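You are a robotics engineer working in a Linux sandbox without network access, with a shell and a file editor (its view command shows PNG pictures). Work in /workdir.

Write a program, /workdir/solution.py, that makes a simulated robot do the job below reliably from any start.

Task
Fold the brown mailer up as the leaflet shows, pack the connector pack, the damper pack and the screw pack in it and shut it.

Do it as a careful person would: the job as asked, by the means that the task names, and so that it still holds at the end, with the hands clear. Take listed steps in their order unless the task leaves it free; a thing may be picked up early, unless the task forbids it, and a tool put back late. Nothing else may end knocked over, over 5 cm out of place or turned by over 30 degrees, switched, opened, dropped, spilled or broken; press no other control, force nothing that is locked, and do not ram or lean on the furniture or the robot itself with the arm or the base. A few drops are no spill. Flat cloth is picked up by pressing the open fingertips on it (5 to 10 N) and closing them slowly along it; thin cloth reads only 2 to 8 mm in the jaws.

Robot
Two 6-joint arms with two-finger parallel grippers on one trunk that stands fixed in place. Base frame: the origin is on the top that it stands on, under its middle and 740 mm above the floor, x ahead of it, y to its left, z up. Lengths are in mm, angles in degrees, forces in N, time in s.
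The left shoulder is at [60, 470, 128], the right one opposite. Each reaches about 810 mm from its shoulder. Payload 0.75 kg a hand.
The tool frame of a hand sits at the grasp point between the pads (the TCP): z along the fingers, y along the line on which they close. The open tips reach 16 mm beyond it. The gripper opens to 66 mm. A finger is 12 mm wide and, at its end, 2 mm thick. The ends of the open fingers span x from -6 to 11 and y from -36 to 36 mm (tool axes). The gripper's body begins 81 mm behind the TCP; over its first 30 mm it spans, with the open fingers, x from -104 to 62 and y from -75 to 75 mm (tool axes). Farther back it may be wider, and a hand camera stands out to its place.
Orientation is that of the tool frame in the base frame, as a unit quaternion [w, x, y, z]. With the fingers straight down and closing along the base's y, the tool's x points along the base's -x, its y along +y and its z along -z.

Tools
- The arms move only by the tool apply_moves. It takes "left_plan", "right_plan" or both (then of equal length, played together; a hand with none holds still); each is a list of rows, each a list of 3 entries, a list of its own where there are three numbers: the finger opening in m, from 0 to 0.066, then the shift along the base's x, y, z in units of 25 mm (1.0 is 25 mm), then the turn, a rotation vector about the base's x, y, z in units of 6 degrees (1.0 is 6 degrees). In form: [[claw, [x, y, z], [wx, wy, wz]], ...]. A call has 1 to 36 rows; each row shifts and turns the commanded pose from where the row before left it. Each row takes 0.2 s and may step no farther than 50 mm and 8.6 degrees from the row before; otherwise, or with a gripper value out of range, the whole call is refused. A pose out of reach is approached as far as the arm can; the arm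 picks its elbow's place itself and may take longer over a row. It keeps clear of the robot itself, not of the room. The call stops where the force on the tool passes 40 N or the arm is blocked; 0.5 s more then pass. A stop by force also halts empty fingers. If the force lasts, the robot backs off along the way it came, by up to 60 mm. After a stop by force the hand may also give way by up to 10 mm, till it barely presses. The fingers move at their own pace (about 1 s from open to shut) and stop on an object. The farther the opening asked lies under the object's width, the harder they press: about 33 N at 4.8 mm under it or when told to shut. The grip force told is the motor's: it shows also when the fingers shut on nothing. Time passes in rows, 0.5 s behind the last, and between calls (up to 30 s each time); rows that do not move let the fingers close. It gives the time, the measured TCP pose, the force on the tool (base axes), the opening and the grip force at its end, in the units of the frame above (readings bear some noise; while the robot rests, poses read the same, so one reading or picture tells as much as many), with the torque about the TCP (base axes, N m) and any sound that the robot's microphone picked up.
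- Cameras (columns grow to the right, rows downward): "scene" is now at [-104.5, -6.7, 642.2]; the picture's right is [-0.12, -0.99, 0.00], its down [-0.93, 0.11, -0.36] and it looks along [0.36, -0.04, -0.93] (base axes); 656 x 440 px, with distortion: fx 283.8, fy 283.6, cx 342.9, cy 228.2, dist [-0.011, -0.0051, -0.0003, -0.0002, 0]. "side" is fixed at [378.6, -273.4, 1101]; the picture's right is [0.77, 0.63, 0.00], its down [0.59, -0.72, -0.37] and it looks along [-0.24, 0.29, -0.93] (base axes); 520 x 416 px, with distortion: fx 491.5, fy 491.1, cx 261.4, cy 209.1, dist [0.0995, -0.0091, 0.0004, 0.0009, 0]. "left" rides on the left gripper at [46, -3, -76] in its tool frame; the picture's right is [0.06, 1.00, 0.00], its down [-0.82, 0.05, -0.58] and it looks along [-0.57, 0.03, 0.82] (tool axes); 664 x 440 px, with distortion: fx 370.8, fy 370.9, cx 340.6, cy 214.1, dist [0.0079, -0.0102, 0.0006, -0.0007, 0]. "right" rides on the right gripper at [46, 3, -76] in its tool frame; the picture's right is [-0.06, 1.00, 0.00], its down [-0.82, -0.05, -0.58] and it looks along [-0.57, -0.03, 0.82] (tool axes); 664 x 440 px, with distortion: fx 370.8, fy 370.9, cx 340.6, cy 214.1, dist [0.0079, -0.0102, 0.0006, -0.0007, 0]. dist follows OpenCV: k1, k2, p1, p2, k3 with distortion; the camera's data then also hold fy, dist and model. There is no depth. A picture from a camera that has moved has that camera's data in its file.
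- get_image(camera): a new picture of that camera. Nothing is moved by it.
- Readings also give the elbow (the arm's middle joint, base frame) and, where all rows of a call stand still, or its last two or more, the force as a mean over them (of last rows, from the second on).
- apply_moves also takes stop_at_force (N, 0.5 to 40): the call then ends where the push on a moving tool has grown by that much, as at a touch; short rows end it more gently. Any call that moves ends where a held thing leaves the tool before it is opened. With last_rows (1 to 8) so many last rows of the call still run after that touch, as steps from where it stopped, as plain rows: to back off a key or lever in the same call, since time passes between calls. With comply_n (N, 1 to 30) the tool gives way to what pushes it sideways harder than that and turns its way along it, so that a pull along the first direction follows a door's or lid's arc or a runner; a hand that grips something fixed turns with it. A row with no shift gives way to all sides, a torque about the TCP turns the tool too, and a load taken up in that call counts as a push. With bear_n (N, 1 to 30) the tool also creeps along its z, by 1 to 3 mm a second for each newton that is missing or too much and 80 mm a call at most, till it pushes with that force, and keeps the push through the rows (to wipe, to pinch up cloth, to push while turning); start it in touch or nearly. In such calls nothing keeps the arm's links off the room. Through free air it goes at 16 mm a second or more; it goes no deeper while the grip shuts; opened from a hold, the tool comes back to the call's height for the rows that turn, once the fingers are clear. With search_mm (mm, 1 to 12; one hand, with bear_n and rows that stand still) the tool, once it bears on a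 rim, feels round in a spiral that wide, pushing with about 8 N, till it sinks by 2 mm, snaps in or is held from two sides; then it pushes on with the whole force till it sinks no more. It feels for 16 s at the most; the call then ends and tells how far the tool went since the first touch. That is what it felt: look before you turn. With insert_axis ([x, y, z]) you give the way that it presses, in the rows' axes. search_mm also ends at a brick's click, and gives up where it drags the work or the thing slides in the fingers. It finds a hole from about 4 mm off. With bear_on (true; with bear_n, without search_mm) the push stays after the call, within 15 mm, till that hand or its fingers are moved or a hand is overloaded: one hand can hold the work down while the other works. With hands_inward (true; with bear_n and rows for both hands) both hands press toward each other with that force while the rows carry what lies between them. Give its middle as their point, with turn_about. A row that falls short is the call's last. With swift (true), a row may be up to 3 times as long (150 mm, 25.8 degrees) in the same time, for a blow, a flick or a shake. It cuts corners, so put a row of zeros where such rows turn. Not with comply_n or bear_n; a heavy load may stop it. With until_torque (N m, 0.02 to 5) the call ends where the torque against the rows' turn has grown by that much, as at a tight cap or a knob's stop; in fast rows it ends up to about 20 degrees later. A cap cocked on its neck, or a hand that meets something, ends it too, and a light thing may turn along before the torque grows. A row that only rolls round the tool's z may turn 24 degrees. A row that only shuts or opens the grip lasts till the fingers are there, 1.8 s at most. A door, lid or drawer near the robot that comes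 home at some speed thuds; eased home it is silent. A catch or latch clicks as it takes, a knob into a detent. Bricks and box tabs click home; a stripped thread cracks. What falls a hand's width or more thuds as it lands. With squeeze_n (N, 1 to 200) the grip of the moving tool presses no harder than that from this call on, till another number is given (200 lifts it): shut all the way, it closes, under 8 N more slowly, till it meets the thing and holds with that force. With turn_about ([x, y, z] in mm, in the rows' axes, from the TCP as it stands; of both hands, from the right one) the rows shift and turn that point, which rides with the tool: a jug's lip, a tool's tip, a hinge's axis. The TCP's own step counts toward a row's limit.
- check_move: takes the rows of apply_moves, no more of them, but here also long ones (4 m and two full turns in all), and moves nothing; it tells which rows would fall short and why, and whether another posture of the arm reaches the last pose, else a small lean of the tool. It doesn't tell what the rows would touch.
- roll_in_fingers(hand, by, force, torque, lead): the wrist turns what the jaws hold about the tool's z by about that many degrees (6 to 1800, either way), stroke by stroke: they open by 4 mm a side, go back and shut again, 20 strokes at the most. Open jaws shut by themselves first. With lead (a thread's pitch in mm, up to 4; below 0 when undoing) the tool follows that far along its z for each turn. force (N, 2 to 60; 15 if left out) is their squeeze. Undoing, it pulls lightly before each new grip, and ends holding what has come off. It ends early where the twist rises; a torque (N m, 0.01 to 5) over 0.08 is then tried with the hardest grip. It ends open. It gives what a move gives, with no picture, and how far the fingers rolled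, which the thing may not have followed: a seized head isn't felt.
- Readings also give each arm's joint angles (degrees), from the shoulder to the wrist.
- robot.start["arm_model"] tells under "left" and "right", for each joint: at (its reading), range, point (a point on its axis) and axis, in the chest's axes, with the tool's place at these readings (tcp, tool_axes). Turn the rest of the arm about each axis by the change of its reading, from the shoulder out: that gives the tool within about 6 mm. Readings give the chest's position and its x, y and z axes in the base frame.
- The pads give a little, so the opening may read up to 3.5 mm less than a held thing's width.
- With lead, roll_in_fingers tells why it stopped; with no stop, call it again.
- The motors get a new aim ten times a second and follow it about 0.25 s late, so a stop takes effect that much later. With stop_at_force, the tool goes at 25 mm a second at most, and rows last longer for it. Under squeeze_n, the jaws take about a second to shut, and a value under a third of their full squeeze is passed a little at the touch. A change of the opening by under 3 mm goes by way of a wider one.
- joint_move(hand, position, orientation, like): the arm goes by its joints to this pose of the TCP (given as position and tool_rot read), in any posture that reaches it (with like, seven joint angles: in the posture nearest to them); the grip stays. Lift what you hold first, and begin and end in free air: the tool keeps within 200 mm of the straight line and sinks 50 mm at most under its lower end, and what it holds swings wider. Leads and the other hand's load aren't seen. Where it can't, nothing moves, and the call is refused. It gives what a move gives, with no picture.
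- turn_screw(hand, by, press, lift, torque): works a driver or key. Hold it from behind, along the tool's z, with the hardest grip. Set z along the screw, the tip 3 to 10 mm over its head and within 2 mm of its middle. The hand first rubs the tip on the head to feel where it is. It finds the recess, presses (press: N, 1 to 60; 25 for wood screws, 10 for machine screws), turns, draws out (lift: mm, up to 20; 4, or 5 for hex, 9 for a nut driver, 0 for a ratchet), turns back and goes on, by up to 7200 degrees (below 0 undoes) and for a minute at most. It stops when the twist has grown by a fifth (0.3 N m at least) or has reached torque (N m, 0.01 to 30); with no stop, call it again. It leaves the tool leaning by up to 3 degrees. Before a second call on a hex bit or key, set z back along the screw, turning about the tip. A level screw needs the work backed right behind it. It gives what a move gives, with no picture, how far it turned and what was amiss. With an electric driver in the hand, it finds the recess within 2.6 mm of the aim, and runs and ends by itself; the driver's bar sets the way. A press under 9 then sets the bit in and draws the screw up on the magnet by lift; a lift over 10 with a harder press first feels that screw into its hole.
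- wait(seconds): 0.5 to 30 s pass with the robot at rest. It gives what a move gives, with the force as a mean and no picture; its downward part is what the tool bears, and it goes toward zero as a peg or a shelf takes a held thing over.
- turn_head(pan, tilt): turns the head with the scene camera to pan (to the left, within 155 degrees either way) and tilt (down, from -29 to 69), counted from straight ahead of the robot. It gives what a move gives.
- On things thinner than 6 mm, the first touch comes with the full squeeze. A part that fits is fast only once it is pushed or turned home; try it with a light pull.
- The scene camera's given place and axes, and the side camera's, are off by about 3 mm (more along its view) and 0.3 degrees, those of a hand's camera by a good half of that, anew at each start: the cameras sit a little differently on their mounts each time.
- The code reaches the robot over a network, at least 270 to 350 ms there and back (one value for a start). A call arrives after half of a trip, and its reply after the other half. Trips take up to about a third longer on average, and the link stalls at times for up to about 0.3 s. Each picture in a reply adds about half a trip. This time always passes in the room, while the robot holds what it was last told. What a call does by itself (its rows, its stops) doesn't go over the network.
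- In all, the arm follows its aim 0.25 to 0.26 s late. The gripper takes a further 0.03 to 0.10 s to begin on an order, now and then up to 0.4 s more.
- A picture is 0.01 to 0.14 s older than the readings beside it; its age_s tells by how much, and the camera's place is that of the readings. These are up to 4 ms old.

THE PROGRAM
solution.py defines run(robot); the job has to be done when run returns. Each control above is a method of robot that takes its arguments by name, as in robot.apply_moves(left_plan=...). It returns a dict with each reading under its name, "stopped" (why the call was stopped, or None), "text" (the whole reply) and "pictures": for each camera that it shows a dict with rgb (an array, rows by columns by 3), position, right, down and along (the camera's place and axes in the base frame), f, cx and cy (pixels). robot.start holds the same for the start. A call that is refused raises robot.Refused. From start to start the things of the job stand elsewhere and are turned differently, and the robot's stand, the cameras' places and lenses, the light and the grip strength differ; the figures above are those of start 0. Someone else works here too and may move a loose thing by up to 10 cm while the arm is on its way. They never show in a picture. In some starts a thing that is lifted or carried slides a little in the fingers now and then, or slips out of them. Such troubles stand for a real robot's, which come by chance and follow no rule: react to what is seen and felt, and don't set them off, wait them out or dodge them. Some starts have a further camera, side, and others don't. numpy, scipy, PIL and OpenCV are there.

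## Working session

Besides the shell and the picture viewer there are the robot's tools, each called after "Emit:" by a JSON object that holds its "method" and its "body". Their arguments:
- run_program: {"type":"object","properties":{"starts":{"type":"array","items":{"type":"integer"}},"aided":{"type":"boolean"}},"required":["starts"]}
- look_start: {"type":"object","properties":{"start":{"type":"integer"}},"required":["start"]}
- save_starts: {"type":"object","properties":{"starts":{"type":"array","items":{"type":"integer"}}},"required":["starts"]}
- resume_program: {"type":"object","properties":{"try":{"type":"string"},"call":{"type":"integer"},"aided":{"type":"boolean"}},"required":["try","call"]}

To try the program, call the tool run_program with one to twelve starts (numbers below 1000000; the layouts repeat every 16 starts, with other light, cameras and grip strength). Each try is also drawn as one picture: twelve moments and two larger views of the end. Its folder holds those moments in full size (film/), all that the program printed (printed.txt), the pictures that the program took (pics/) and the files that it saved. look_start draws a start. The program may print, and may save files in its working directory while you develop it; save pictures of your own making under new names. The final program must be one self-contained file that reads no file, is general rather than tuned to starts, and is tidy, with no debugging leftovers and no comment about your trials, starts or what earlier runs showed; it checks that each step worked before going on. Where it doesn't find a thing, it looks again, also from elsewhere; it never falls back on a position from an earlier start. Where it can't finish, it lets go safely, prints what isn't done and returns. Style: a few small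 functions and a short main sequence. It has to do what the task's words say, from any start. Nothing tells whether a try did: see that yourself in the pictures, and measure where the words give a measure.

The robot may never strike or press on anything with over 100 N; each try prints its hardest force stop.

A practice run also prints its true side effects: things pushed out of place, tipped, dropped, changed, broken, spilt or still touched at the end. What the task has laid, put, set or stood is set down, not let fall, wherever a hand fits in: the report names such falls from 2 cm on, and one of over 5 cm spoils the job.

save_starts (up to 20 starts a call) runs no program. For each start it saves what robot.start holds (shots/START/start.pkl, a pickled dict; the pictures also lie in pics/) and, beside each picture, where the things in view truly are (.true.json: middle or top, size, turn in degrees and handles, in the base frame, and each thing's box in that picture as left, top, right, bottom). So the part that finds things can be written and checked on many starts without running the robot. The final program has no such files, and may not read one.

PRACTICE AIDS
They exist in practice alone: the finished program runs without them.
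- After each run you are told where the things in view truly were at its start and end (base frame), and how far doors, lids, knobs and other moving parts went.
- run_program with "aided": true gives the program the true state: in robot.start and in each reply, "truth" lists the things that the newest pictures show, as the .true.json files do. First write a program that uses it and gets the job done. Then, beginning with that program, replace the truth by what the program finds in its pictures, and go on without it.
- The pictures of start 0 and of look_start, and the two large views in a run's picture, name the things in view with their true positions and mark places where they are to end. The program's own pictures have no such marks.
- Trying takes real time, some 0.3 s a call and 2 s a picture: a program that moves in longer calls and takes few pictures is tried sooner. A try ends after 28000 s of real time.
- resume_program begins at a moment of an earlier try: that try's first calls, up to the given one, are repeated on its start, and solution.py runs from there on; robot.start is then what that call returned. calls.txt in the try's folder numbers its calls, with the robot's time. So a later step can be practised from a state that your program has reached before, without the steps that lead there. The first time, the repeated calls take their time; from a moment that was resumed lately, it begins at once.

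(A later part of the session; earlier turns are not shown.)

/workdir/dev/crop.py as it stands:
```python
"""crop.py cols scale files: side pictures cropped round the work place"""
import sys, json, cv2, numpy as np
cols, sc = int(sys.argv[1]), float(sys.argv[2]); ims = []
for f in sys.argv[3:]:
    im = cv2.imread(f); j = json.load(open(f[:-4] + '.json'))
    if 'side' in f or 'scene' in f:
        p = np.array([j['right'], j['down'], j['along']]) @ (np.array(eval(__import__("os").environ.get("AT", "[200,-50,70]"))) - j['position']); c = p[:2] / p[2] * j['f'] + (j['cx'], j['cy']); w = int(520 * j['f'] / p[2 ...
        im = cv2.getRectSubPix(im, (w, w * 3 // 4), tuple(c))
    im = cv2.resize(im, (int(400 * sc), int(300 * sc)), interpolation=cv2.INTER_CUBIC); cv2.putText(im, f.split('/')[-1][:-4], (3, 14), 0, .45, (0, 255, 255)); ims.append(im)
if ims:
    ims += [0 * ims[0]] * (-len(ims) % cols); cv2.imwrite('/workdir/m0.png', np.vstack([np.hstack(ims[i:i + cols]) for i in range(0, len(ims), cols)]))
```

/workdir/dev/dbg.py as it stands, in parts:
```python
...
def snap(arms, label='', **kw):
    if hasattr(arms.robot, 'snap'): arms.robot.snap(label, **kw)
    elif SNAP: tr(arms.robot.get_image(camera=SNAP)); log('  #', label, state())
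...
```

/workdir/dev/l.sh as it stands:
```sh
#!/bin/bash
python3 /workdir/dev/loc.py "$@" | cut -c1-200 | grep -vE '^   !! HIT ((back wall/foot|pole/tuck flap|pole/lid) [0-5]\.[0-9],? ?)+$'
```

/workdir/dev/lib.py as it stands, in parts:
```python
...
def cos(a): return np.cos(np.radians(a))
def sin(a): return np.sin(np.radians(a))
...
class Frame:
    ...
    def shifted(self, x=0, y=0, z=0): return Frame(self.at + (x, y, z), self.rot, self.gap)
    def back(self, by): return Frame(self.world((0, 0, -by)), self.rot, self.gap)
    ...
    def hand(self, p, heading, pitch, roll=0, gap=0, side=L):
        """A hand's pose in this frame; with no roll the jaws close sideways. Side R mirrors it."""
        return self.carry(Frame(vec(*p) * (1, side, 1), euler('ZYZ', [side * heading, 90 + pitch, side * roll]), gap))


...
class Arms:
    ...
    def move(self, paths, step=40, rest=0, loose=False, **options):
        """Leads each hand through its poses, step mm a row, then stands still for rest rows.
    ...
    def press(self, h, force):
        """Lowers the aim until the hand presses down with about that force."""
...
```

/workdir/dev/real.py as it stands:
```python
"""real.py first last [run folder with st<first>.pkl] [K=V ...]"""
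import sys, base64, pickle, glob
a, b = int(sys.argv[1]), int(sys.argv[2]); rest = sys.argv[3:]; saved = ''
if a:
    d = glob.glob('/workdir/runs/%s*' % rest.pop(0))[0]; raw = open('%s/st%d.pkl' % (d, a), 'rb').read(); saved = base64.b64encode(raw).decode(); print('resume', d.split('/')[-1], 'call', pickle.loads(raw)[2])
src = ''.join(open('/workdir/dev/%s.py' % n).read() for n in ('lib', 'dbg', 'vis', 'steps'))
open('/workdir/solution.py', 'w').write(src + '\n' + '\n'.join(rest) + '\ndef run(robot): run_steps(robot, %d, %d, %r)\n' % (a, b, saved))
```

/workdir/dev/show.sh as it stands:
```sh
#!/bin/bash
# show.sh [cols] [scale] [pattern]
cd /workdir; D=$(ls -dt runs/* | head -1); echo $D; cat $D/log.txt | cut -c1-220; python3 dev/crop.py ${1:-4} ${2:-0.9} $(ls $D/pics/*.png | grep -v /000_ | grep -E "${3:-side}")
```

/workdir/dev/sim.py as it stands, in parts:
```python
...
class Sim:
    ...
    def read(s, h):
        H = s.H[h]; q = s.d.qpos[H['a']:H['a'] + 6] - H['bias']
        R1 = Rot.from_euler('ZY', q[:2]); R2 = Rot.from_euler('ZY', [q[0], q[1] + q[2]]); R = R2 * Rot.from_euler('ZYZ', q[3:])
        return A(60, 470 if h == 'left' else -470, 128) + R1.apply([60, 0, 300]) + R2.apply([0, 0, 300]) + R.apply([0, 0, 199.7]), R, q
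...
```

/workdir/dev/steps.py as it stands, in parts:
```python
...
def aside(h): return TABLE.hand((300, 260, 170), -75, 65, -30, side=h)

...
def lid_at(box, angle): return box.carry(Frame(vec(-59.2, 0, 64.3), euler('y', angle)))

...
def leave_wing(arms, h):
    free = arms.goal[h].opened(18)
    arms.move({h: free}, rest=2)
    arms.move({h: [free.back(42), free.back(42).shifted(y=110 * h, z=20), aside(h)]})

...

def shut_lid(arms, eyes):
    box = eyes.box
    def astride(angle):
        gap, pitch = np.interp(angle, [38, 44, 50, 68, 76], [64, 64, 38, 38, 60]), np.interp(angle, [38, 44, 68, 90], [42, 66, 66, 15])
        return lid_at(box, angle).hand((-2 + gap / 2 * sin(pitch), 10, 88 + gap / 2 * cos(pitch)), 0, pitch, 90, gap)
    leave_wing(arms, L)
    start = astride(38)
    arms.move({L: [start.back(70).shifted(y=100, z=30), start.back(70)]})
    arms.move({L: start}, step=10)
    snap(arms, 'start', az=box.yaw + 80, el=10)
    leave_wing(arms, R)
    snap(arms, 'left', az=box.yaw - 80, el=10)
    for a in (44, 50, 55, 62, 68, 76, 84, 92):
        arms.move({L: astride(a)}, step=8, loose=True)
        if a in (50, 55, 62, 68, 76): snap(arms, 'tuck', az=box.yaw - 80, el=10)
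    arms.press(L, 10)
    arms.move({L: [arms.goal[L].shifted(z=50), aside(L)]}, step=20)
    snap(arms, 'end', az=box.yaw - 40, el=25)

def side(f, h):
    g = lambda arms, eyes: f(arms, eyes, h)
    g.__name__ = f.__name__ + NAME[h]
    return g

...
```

View /workdir/m0.png

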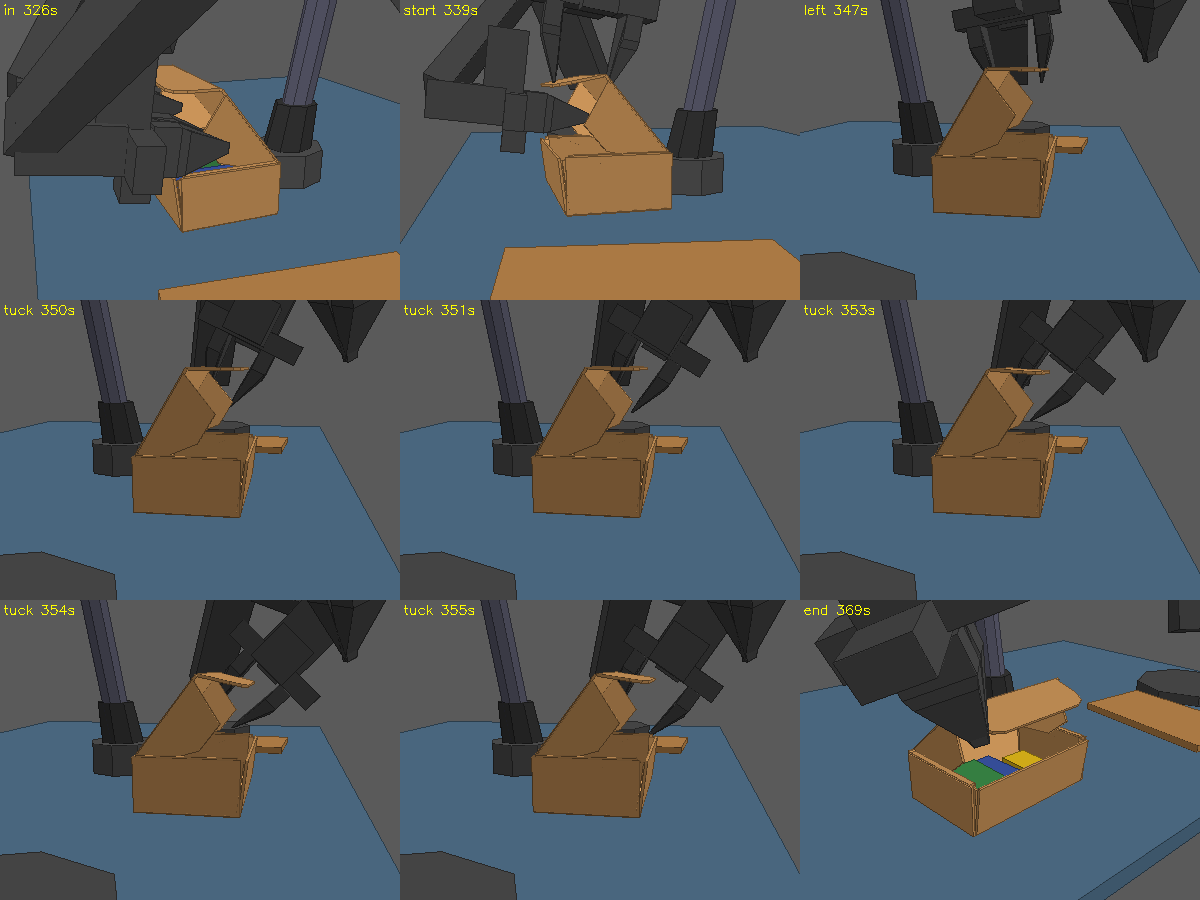

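```bash
cd /workdir/dev; python3 - <<'EOF'
s = open('steps.py').read()
s = s.replace("[free.back(42), free.back(42).shifted(y=110 * h, z=20), aside(h)]", "[free.back(58), aside(h)]")
open('steps.py', 'w').write(s)
EOF
./l.sh 16 16
```

```text
== 16 shut_lid Lbe=90 Lfe=90 Liw=90 Llw=92 Low=90 Lwt=90 Rbe=90 Rfe=90 Riw=90 Rlw=91 Row=90 Rwt=90 bw=88 fw=83 lid=40 tf=51 box=127,-0,2/1/1
328 l(-1 85 91) e(2 0 -1) r0 F(-1 2 1) g18 | Llw=87 box=127,-1,2/1/0
333 l(172 261 170) e(0 0 0) r0 F(4 -3 1) g0 | box=128,-1,1/0/0
336 l(12 11 209) e(0 0 0) r0 F(0 7 -3) g64 | 
338 l(24 11 141) e(0 0 0) r0 F(0 -1 2) g64 | tf=57 box=128,-1,2/0/0
340 r(-3 -86 91) e(2 1 -1) r0 F(0 -1 0) g18 | Rlw=87 tf=60 box=128,-1,1/0/0
345 r(172 -259 170) e(0 0 0) r0 F(2 3 1) g0 | bw=90 tf=63
346 l(29 11 120) e(-1 -1 2) r0 F(0 -2 4) g64 | lid=49 tf=84
348 l(31 11 116) e(5 0 2) r1 F(3 -2 5) g38 | tf=97 box=125,-1,1/1/0
349 l(34 11 109) e(4 0 3) r1 F(0 5 2) g38 | lid=55
350 l(39 11 98) e(4 0 3) r1 F(0 4 2) g38 | lid=61
352 l(42 11 88) e(5 0 3) r1 F(-1 5 3) g38 | lid=67
353 l(45 10 80) e(-8 -1 9) r1 F(-2 0 8) g60 | tf=95 box=125,-1,3/1/2
354 l(50 10 69) e(-8 -1 5) r1 F(0 -2 5) g60 | bw=92 lid=78 box=125,-1,1/1/0
356 l(53 10 59) e(-7 -1 5) r1 F(0 -2 4) g60 | lid=87 tf=90
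357 l(53 10 57) e(-7 -1 6) r1 F(-2 0 6) g60 | tf=88
358 l(53 10 53) e(-7 -1 5) r1 F(-1 0 11) g60 | lid=91 tf=86
362 l(179 258 170) e(0 0 0) r0 F(2 -3 0) g0 | 
== end Lbe=90 Lfe=90 Liw=90 Llw=88 Low=90 Lwt=90 Rbe=90 Rfe=90 Riw=90 Rlw=88 Row=90 Rwt=90 bw=92 fw=83 lid=91 tf=86 box=125,-1,1/1/0
```

View /workdir/m0.png

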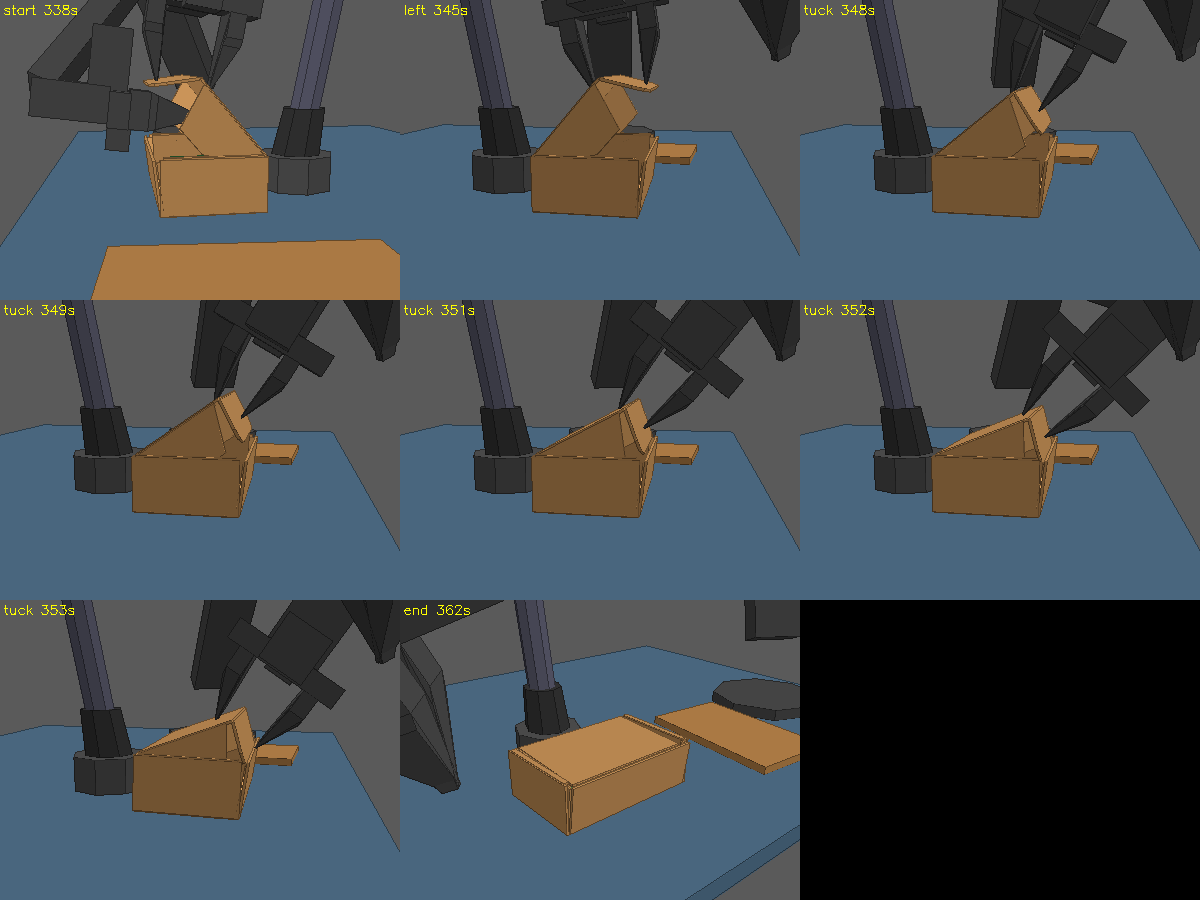

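```bash
cd /workdir/dev; python3 real.py 15 16 030 "FRESH='side'" "SNAP=None"
```

```text
resume 030_start6 call 194
```

Emit:
{"method": "resume_program", "body": {"try": "030_start6", "call": 194, "aided": true}}

```text
start 6: the program ran to its end; ended at 460 s after 37 calls; force stops 1, the hardest at 49 N; side effects: spares box lid is still touched; spares box flap is still touched; picture: runs/032_start6/film.png
truly, at the start (base frame, mm): brown mailer middle [165.0, -93.0, 2.0], turned 75.0 degrees; connector pack middle [130.0, 284.0, 28.0], turned 84.0 degrees; brown mailer inside top [161.0, -92.0, 3.0], turned 75.0 degrees; damper pack middle [209.0, 277.0, 23.0], turned 89.0 degrees; screw pack middle [52.0, 291.0, 22.0], turned 79.0 degrees; parts board middle [127.0, 284.0, 6.0], turned 85.0 degrees; brown mailer left front ear middle [219.0, -234.0, 2.0], turned to -0.0 degrees (shut 90.0, open 0.0); brown mailer left inner wall middle [112.0, -285.0, 2.0], turned to 0.0 degrees (shut 90.0, open 0.0); brown mailer left wall top middle [121.0, -252.0, 2.0], turned to 0.0 degrees (shut 90.0, open 0.0); brown mailer left outer wall middle [130.0, -219.0, 2.0], turned to -0.0 degrees (shut 90.0, open 0.0); brown mailer right inner wall middle [218.0, 99.0, 2.0], turned to 0.0 degrees (shut 90.0, open 0.0); brown mailer front wall middle [252.0, -117.0, 2.0], turned to 0.0 degrees (shut 90.0, open 0.0); brown mailer right wall top middle [209.0, 66.0, 2.0], turned to 0.0 degrees (shut 90.0, open 0.0)
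truly, at the end (base frame, mm): brown mailer middle [124.0, -13.0, 2.0], turned 89.0 degrees; connector pack middle [118.0, -65.0, 19.0], turned 179.0 degrees; brown mailer inside top [120.0, -13.0, 3.0], turned 89.0 degrees; damper pack middle [119.0, -15.0, 14.0], turned 174.0 degrees; screw pack middle [122.0, 35.0, 13.0], turned 178.0 degrees; brown mailer tuck flap middle [169.0, -14.0, 129.0], turned to 84.1 degrees (shut 90.0, open 0.0); brown mailer lid middle [107.0, -13.0, 106.0], turned to 42.9 degrees (shut 90.0, open 0.0); brown mailer right lid wing middle [125.0, 75.0, 90.0], turned to 87.8 degrees (shut 90.0, open 0.0); brown mailer front wall middle [185.0, -14.0, 33.0], turned to 87.0 degrees (shut 90.0, open 0.0); brown mailer left lid wing middle [122.0, -101.0, 90.0], turned to 87.9 degrees (shut 90.0, open 0.0); brown mailer right wall top middle [126.0, 82.0, 65.0], turned to 90.5 degrees (shut 90.0, open 0.0); brown mailer left wall top middle [123.0, -108.0, 65.0], turned to 81.5 degrees (shut 90.0, open 0.0); brown mailer right front ear middle [160.0, 82.0, 33.0], turned to 89.5 degrees (shut 90.0, open 0.0); brown mailer right inner wall middle [126.0, 78.0, 33.0], turned to 88.9 degrees (shut 90.0, open 0.0); brown mailer back wall middle [66.0, -12.0, 33.0], turned to 91.2 degrees (shut 90.0, open 0.0); brown mailer right outer wall middle [126.0, 86.0, 33.0], turned to 89.5 degrees (shut 90.0, open 0.0)
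truly, parts that move: brown mailer left front ear turns from 90 (shut) to 0 (open) degrees: -0 at the start, -0 to 89.5 on the way, 89.5 at the end; brown mailer left inner wall turns from 90 (shut) to 0 (open) degrees: 0 at the start, 0 to 97.8 on the way, 97.8 at the end; brown mailer left wall top turns from 90 (shut) to 0 (open) degrees: 0 at the start, 0 to 81.5 on the way, 81.5 at the end; brown mailer left outer wall turns from 90 (shut) to 0 (open) degrees: -0 at the start, -0 to 89.6 on the way, 89.6 at the end; brown mailer right inner wall turns from 90 (shut) to 0 (open) degrees: 0 at the start, 0 to 88.9 on the way, 88.9 at the end; brown mailer front wall turns from 90 (shut) to 0 (open) degrees: 0 at the start, 0 to 87.1 on the way, 87 at the end; brown mailer right wall top turns from 90 (shut) to 0 (open) degrees: 0 at the start, 0 to 90.5 on the way, 90.5 at the end; brown mailer right front ear turns from 90 (shut) to 0 (open) degrees: 89.5 at the start, 89.5 to 89.5 on the way, 89.5 at the end
```

```bash
cd /workdir/dev; AT=[150,0,80] ./show.sh 4 0.8
```

```text
runs/032_start6
== 15 wings_in call 194 Lbe=90 Lfe=90 Liw=89 Low=90 Lwt=90 Rbe=90 Rfe=90 Riw=98 Row=90 Rwt=82 bw=90 fw=87 lid=-13 tf=59 box=122,-7,2/-1/0
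  see 0 [120.2  -8.5  -0.5] err [-0.8 -1.5  0.5] lid -11(-13) tf 50(59) q 0.94
   !! joints {1: array([-84.7, -28.4, 135.3,   8.1,  29.7,   7.4])}
408 l(-85 120 169) e(-2 1 0) r1 F(1 2 0) g50 r(-80 -124 167) e(0 0 -2) r1 F(0 -2 -1) g50 | box=121,-7,2/-1/0
413 l(-73 115 119) e(0 0 -2) r0 F(0 0 2) g6 r(-69 -119 118) e(1 0 -3) r0 F(0 0 0) g5 | 
417 l(-44 85 127) e(0 0 0) r1 F(-1 2 -1) g2 r(-38 -88 126) e(2 0 -1) r1 F(-1 -2 -1) g2 | Llw=90 Rlw=92 box=121,-8,3/-2/1
421 l(-4 87 94) e(-1 0 2) r0 F(-2 3 2) g2 r(1 -85 91) e(2 0 -1) r0 F(-2 -3 1) g2 | lid=37 box=122,-10,2/-1/0
== 16 shut_lid call 203 Lbe=90 Lfe=90 Liw=89 Llw=91 Low=90 Lwt=90 Rbe=90 Rfe=90 Riw=98 Rlw=92 Row=90 Rwt=82 bw=90 fw=87 lid=37 tf=59 box=122,-10,2/-1/0
423 l(-3 86 94) e(-1 0 2) r0 F(-1 1 0) g18 | Llw=87 box=121,-9,3/-1/1
429 l(173 271 170) e(-1 0 0) r0 F(2 -1 1) g0 | box=121,-8,3/-1/1
433 l(12 11 211) e(0 1 2) r0 F(-1 4 -2) g64 | 
436 l(22 9 140) e(-2 -1 0) r0 F(0 -2 2) g64 | tf=71 box=121,-8,2/-1/1
438 r(2 -86 92) e(3 1 0) r0 F(0 1 1) g18 | Rlw=87 lid=35 box=122,-7,2/-1/0
444 r(184 -249 169) e(2 1 -1) r1 F(2 2 1) g0 | 
446 l(26 9 122) e(-3 0 4) r0 F(0 1 3) g64 | lid=38 tf=91
448 l(13 9 125) e(-8 -1 11) r1 F(-2 5 11) g56 | Llw=85 lid=32 tf=107 box=123,-8,2/-1/0
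450 l(16 9 120) e(-9 -1 13) r1 F(-4 8 12) g55 | Llw=87 lid=35
452 l(24 10 109) e(-6 -1 13) r2 F(-3 8 11) g56 | lid=43 box=123,-9,2/-1/0
454 l(29 9 100) e(-4 -1 14) r1 F(-3 6 10) g56 | lid=50
456 l(40 9 91) e(-8 -1 20) r2 F(-1 3 16) g66 | lid=57 tf=79
458 l(36 10 104) e(-16 -5 40) r5 F(1 10 37) g66 | lid=49 tf=77 box=124,-13,2/-1/0
   !! stops so far: 1, the hardest at 49 N | stopped in row 2 (left hand): the force on the tool passed its limit at 49 N (the readings are from after the stop); the commanded pose is now the measured one
460 l(29 9 112) e(-25 -6 57) r10 F(-2 5 7) g64 | lid=43 tf=84
TROUBLE stopped in row 2 (left hand): the force on the tool passed its limit at 49 N (the readings are from after the stop); the commanded pose is now the measured one
== end call 231 Lbe=90 Lfe=90 Liw=89 Llw=88 Low=90 Lwt=90 Rbe=90 Rfe=90 Riw=98 Rlw=88 Row=90 Rwt=82 bw=91 fw=87 lid=43 tf=84 box=124,-13,2/-1/0
```

View /workdir/m0.png

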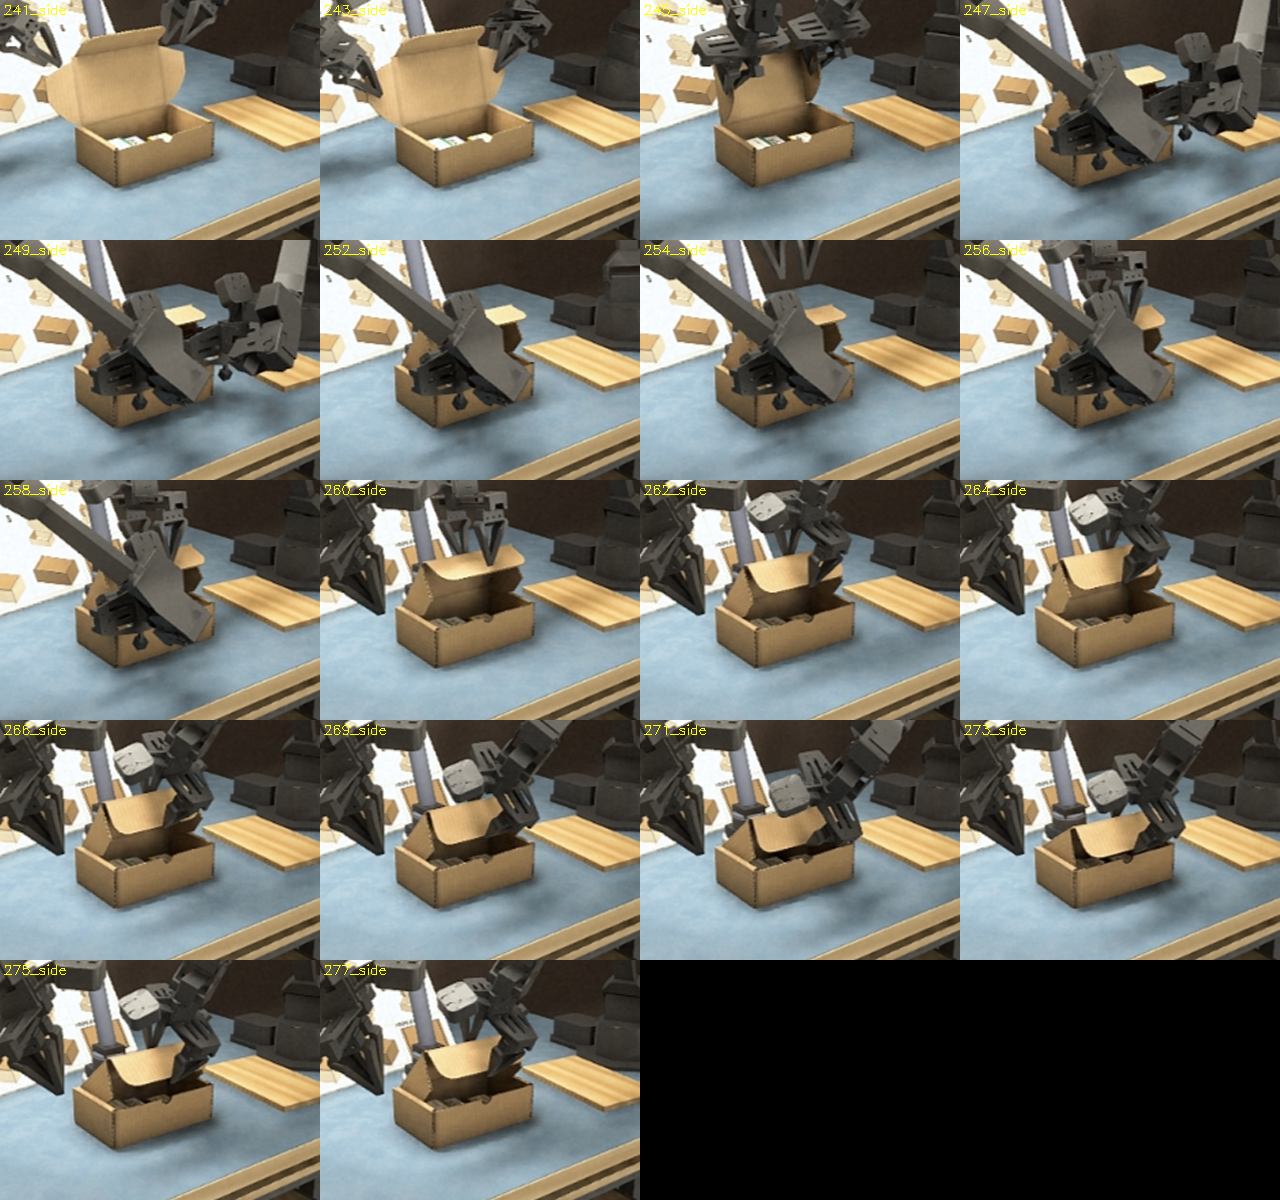

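```bash
cd /workdir/dev; python3 - <<'EOF'
s = open('steps.py').read()
a = s.index('def shut_lid'); b = s.index('def side(f')
s = s[:a] + '''def shut_lid(arms, eyes):
    box = eyes.box
    def astride(lid, pitch, gap): return lid_at(box, lid).hand((-2 + gap / 2 * sin(pitch), 15, 88 + gap / 2 * cos(pitch)), 0, pitch, 90, gap)
    leave_wing(arms, L)
    start = astride(38, 36, 58)
    arms.move({L: [start.back(70).shifted(y=100, z=30), start.back(70)]})
    arms.move({L: start}, step=10)
    snap(arms, 'start', az=box.yaw + 80, el=10)
    leave_wing(arms, R)
    for p in ((44, 51, 47), (50, 66, 38), (56, 66, 38), (62, 66, 38), (69, 66, 38), (73, 32, 46), (82, 20, 55), (92, 10, 60)):
        arms.move({L: astride(*p)}, step=8, loose=True)
        snap(arms, 'tuck', az=box.yaw - 80, el=10)
    arms.press(L, 10)
    arms.move({L: [arms.goal[L].shifted(z=50), aside(L)]}, step=20)
    snap(arms, 'end', az=box.yaw - 40, el=25)

''' + s[b:]
open('steps.py', 'w').write(s)
EOF
./l.sh 16 16;  python3 real.py 16 16 032 "FRESH='side'" "SNAP=None"
```

```text
== 16 shut_lid Lbe=90 Lfe=90 Liw=90 Llw=92 Low=90 Lwt=90 Rbe=90 Rfe=90 Riw=90 Rlw=91 Row=90 Rwt=90 bw=88 fw=83 lid=40 tf=51 box=127,-0,2/1/1
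328 l(-1 85 91) e(2 0 -1) r0 F(-1 2 1) g18 | Llw=87 box=127,-1,2/1/0
333 l(172 261 170) e(0 0 0) r0 F(4 -3 1) g0 | box=128,-1,1/0/0
336 l(1 16 210) e(0 0 0) r0 F(1 7 -2) g58 | box=128,-1,2/0/0
338 l(20 16 143) e(0 0 0) r0 F(-1 -1 3) g58 | box=128,-1,1/0/0
340 r(-3 -86 91) e(2 1 -1) r0 F(0 0 0) g18 | Rlw=87 tf=56
345 r(172 -259 170) e(0 0 0) r0 F(3 2 1) g0 | tf=58
347 l(23 16 129) e(0 0 2) r0 F(-1 1 3) g47 | bw=90 lid=45 tf=83
348 l(30 16 117) e(5 0 3) r1 F(0 4 2) g38 | lid=52 tf=97 box=126,-1,1/1/0
349 l(35 16 108) e(5 0 3) r1 F(0 4 3) g38 | lid=57
351 l(39 16 98) e(6 0 3) r1 F(0 5 2) g38 | lid=63
352 l(43 16 87) e(6 0 3) r1 F(0 4 2) g38 | lid=70
354 l(47 16 90) e(-1 0 4) r0 F(1 -2 5) g46 | tf=94
355 l(53 15 79) e(-2 -1 7) r1 F(0 -1 5) g55 | lid=77
356 l(59 15 61) e(0 -1 4) r0 F(0 -1 6) g60 | bw=92 lid=88 tf=89
357 l(59 15 57) e(0 -1 3) r0 F(0 -1 5) g60 | lid=90 tf=87
358 l(59 15 55) e(0 -1 5) r0 F(0 -1 11) g60 | 
363 l(178 258 170) e(0 0 0) r0 F(2 -3 1) g0 | 
== end Lbe=90 Lfe=90 Liw=90 Llw=88 Low=90 Lwt=90 Rbe=90 Rfe=90 Riw=90 Rlw=88 Row=90 Rwt=90 bw=92 fw=83 lid=91 tf=86 box=126,-1,1/1/0
resume 032_start6 call 203
```

Emit:
{"method": "resume_program", "body": {"try": "032_start6", "call": 203, "aided": true}}

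```text
start 6: the program ran to its end; ended at 470 s after 34 calls; force stops 0; side effects: none; picture: runs/033_start6/film.png
truly, at the start (base frame, mm): brown mailer middle [165.0, -93.0, 2.0], turned 75.0 degrees; connector pack middle [130.0, 284.0, 28.0], turned 84.0 degrees; brown mailer inside top [161.0, -92.0, 3.0], turned 75.0 degrees; damper pack middle [209.0, 277.0, 23.0], turned 89.0 degrees; screw pack middle [52.0, 291.0, 22.0], turned 79.0 degrees; parts board middle [127.0, 284.0, 6.0], turned 85.0 degrees; brown mailer left front ear middle [219.0, -234.0, 2.0], turned to -0.0 degrees (shut 90.0, open 0.0); brown mailer left inner wall middle [112.0, -285.0, 2.0], turned to 0.0 degrees (shut 90.0, open 0.0); brown mailer left wall top middle [121.0, -252.0, 2.0], turned to 0.0 degrees (shut 90.0, open 0.0); brown mailer left outer wall middle [130.0, -219.0, 2.0], turned to -0.0 degrees (shut 90.0, open 0.0); brown mailer right inner wall middle [218.0, 99.0, 2.0], turned to 0.0 degrees (shut 90.0, open 0.0); brown mailer front wall middle [252.0, -117.0, 2.0], turned to 0.0 degrees (shut 90.0, open 0.0); brown mailer right wall top middle [209.0, 66.0, 2.0], turned to 0.0 degrees (shut 90.0, open 0.0)
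truly, at the end (base frame, mm): brown mailer middle [115.0, -8.0, 2.0], turned 90.0 degrees; connector pack middle [111.0, -61.0, 19.0], turned 180.0 degrees; brown mailer inside top [111.0, -8.0, 3.0], turned 90.0 degrees; damper pack middle [111.0, -11.0, 14.0], turned 175.0 degrees; screw pack middle [113.0, 40.0, 13.0], turned 179.0 degrees; parts board middle [127.0, 284.0, 6.0], turned 85.0 degrees; brown mailer left front ear middle [151.0, -103.0, 34.0], turned to 89.5 degrees (shut 90.0, open 0.0); brown mailer left wall top middle [115.0, -104.0, 65.0], turned to 81.6 degrees (shut 90.0, open 0.0); brown mailer right front ear middle [151.0, 87.0, 34.0], turned to 89.5 degrees (shut 90.0, open 0.0); brown mailer right wall top middle [115.0, 87.0, 65.0], turned to 90.3 degrees (shut 90.0, open 0.0); brown mailer left outer wall middle [115.0, -107.0, 33.0], turned to 89.6 degrees (shut 90.0, open 0.0); brown mailer left inner wall middle [115.0, -100.0, 35.0], turned to 97.7 degrees (shut 90.0, open 0.0); brown mailer right outer wall middle [115.0, 90.0, 33.0], turned to 89.6 degrees (shut 90.0, open 0.0); brown mailer right inner wall middle [115.0, 83.0, 34.0], turned to 89.0 degrees (shut 90.0, open 0.0); brown mailer front wall middle [177.0, -8.0, 33.0], turned to 84.3 degrees (shut 90.0, open 0.0); brown mailer tuck flap middle [172.0, -8.0, 32.0], turned to 88.4 degrees (shut 90.0, open 0.0)
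truly, parts that move: brown mailer left front ear turns from 90 (shut) to 0 (open) degrees: -0 at the start, -0 to 89.5 on the way, 89.5 at the end; brown mailer left inner wall turns from 90 (shut) to 0 (open) degrees: 0 at the start, 0 to 97.8 on the way, 97.7 at the end; brown mailer left wall top turns from 90 (shut) to 0 (open) degrees: 0 at the start, 0 to 81.6 on the way, 81.6 at the end; brown mailer left outer wall turns from 90 (shut) to 0 (open) degrees: -0 at the start, -0 to 89.6 on the way, 89.6 at the end; brown mailer right inner wall turns from 90 (shut) to 0 (open) degrees: 0 at the start, 0 to 89 on the way, 89 at the end; brown mailer front wall turns from 90 (shut) to 0 (open) degrees: 0 at the start, 0 to 87.1 on the way, 84.3 at the end; brown mailer right wall top turns from 90 (shut) to 0 (open) degrees: 0 at the start, 0 to 90.5 on the way, 90.3 at the end; brown mailer right front ear turns from 90 (shut) to 0 (open) degrees: 89.5 at the start, 89.5 to 89.5 on the way, 89.5 at the end
```

```bash
cd /workdir/dev; AT=[150,0,80] ./show.sh 4 0.7
```

```text
runs/033_start6
== 16 shut_lid call 203 Lbe=90 Lfe=90 Liw=89 Llw=91 Low=90 Lwt=90 Rbe=90 Rfe=90 Riw=98 Rlw=92 Row=90 Rwt=82 bw=90 fw=87 lid=37 tf=59 box=122,-10,2/-1/0
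424 l(-2 86 94) e(-1 -1 2) r0 F(-1 1 1) g18 | Llw=87 box=121,-9,3/-1/1
429 l(174 271 170) e(-1 0 0) r0 F(3 -1 1) g0 | box=121,-8,3/-1/1
433 l(0 16 212) e(-1 1 2) r0 F(0 4 -1) g58 | 
436 l(20 14 145) e(-1 -1 2) r0 F(0 0 1) g58 | tf=63 box=121,-8,2/-1/1
439 r(1 -86 92) e(3 2 0) r0 F(1 1 0) g18 | Rlw=87 box=123,-7,2/-1/0
444 r(183 -249 169) e(2 1 -1) r0 F(3 1 1) g0 | lid=35 tf=66
446 l(22 13 131) e(2 0 4) r1 F(1 3 3) g47 | lid=39 tf=92 box=124,-7,2/-1/0
449 l(29 13 119) e(0 -1 5) r1 F(-2 3 1) g39 | lid=47 tf=103 box=116,-8,2/0/0
451 l(34 14 111) e(0 -1 6) r0 F(0 3 3) g39 | lid=53
453 l(37 13 101) e(1 -1 5) r1 F(-1 3 2) g39 | lid=59
454 l(41 13 90) e(1 -1 5) r1 F(-1 3 3) g39 | lid=65
457 l(48 13 88) e(-4 -1 2) r1 F(1 -5 3) g46 | Llw=89 Rlw=89 fw=84 lid=71 tf=99 box=115,-8,2/0/0
459 l(55 13 76) e(-5 -1 4) r0 F(0 0 3) g55 | lid=78 tf=97
461 l(59 13 62) e(-5 -1 5) r1 F(-2 0 4) g60 | lid=88 tf=91
463 l(59 13 57) e(-5 -1 4) r1 F(-1 1 5) g60 | lid=91 tf=89
464 l(59 13 56) e(-4 -1 7) r1 F(-2 4 10) g60 | 
470 l(184 267 170) e(-1 -1 0) r0 F(3 -1 0) g0 | 
== end call 237 Lbe=90 Lfe=90 Liw=89 Llw=89 Low=90 Lwt=90 Rbe=90 Rfe=90 Riw=98 Rlw=89 Row=90 Rwt=82 bw=91 fw=84 lid=91 tf=88 box=115,-8,2/0/0
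```

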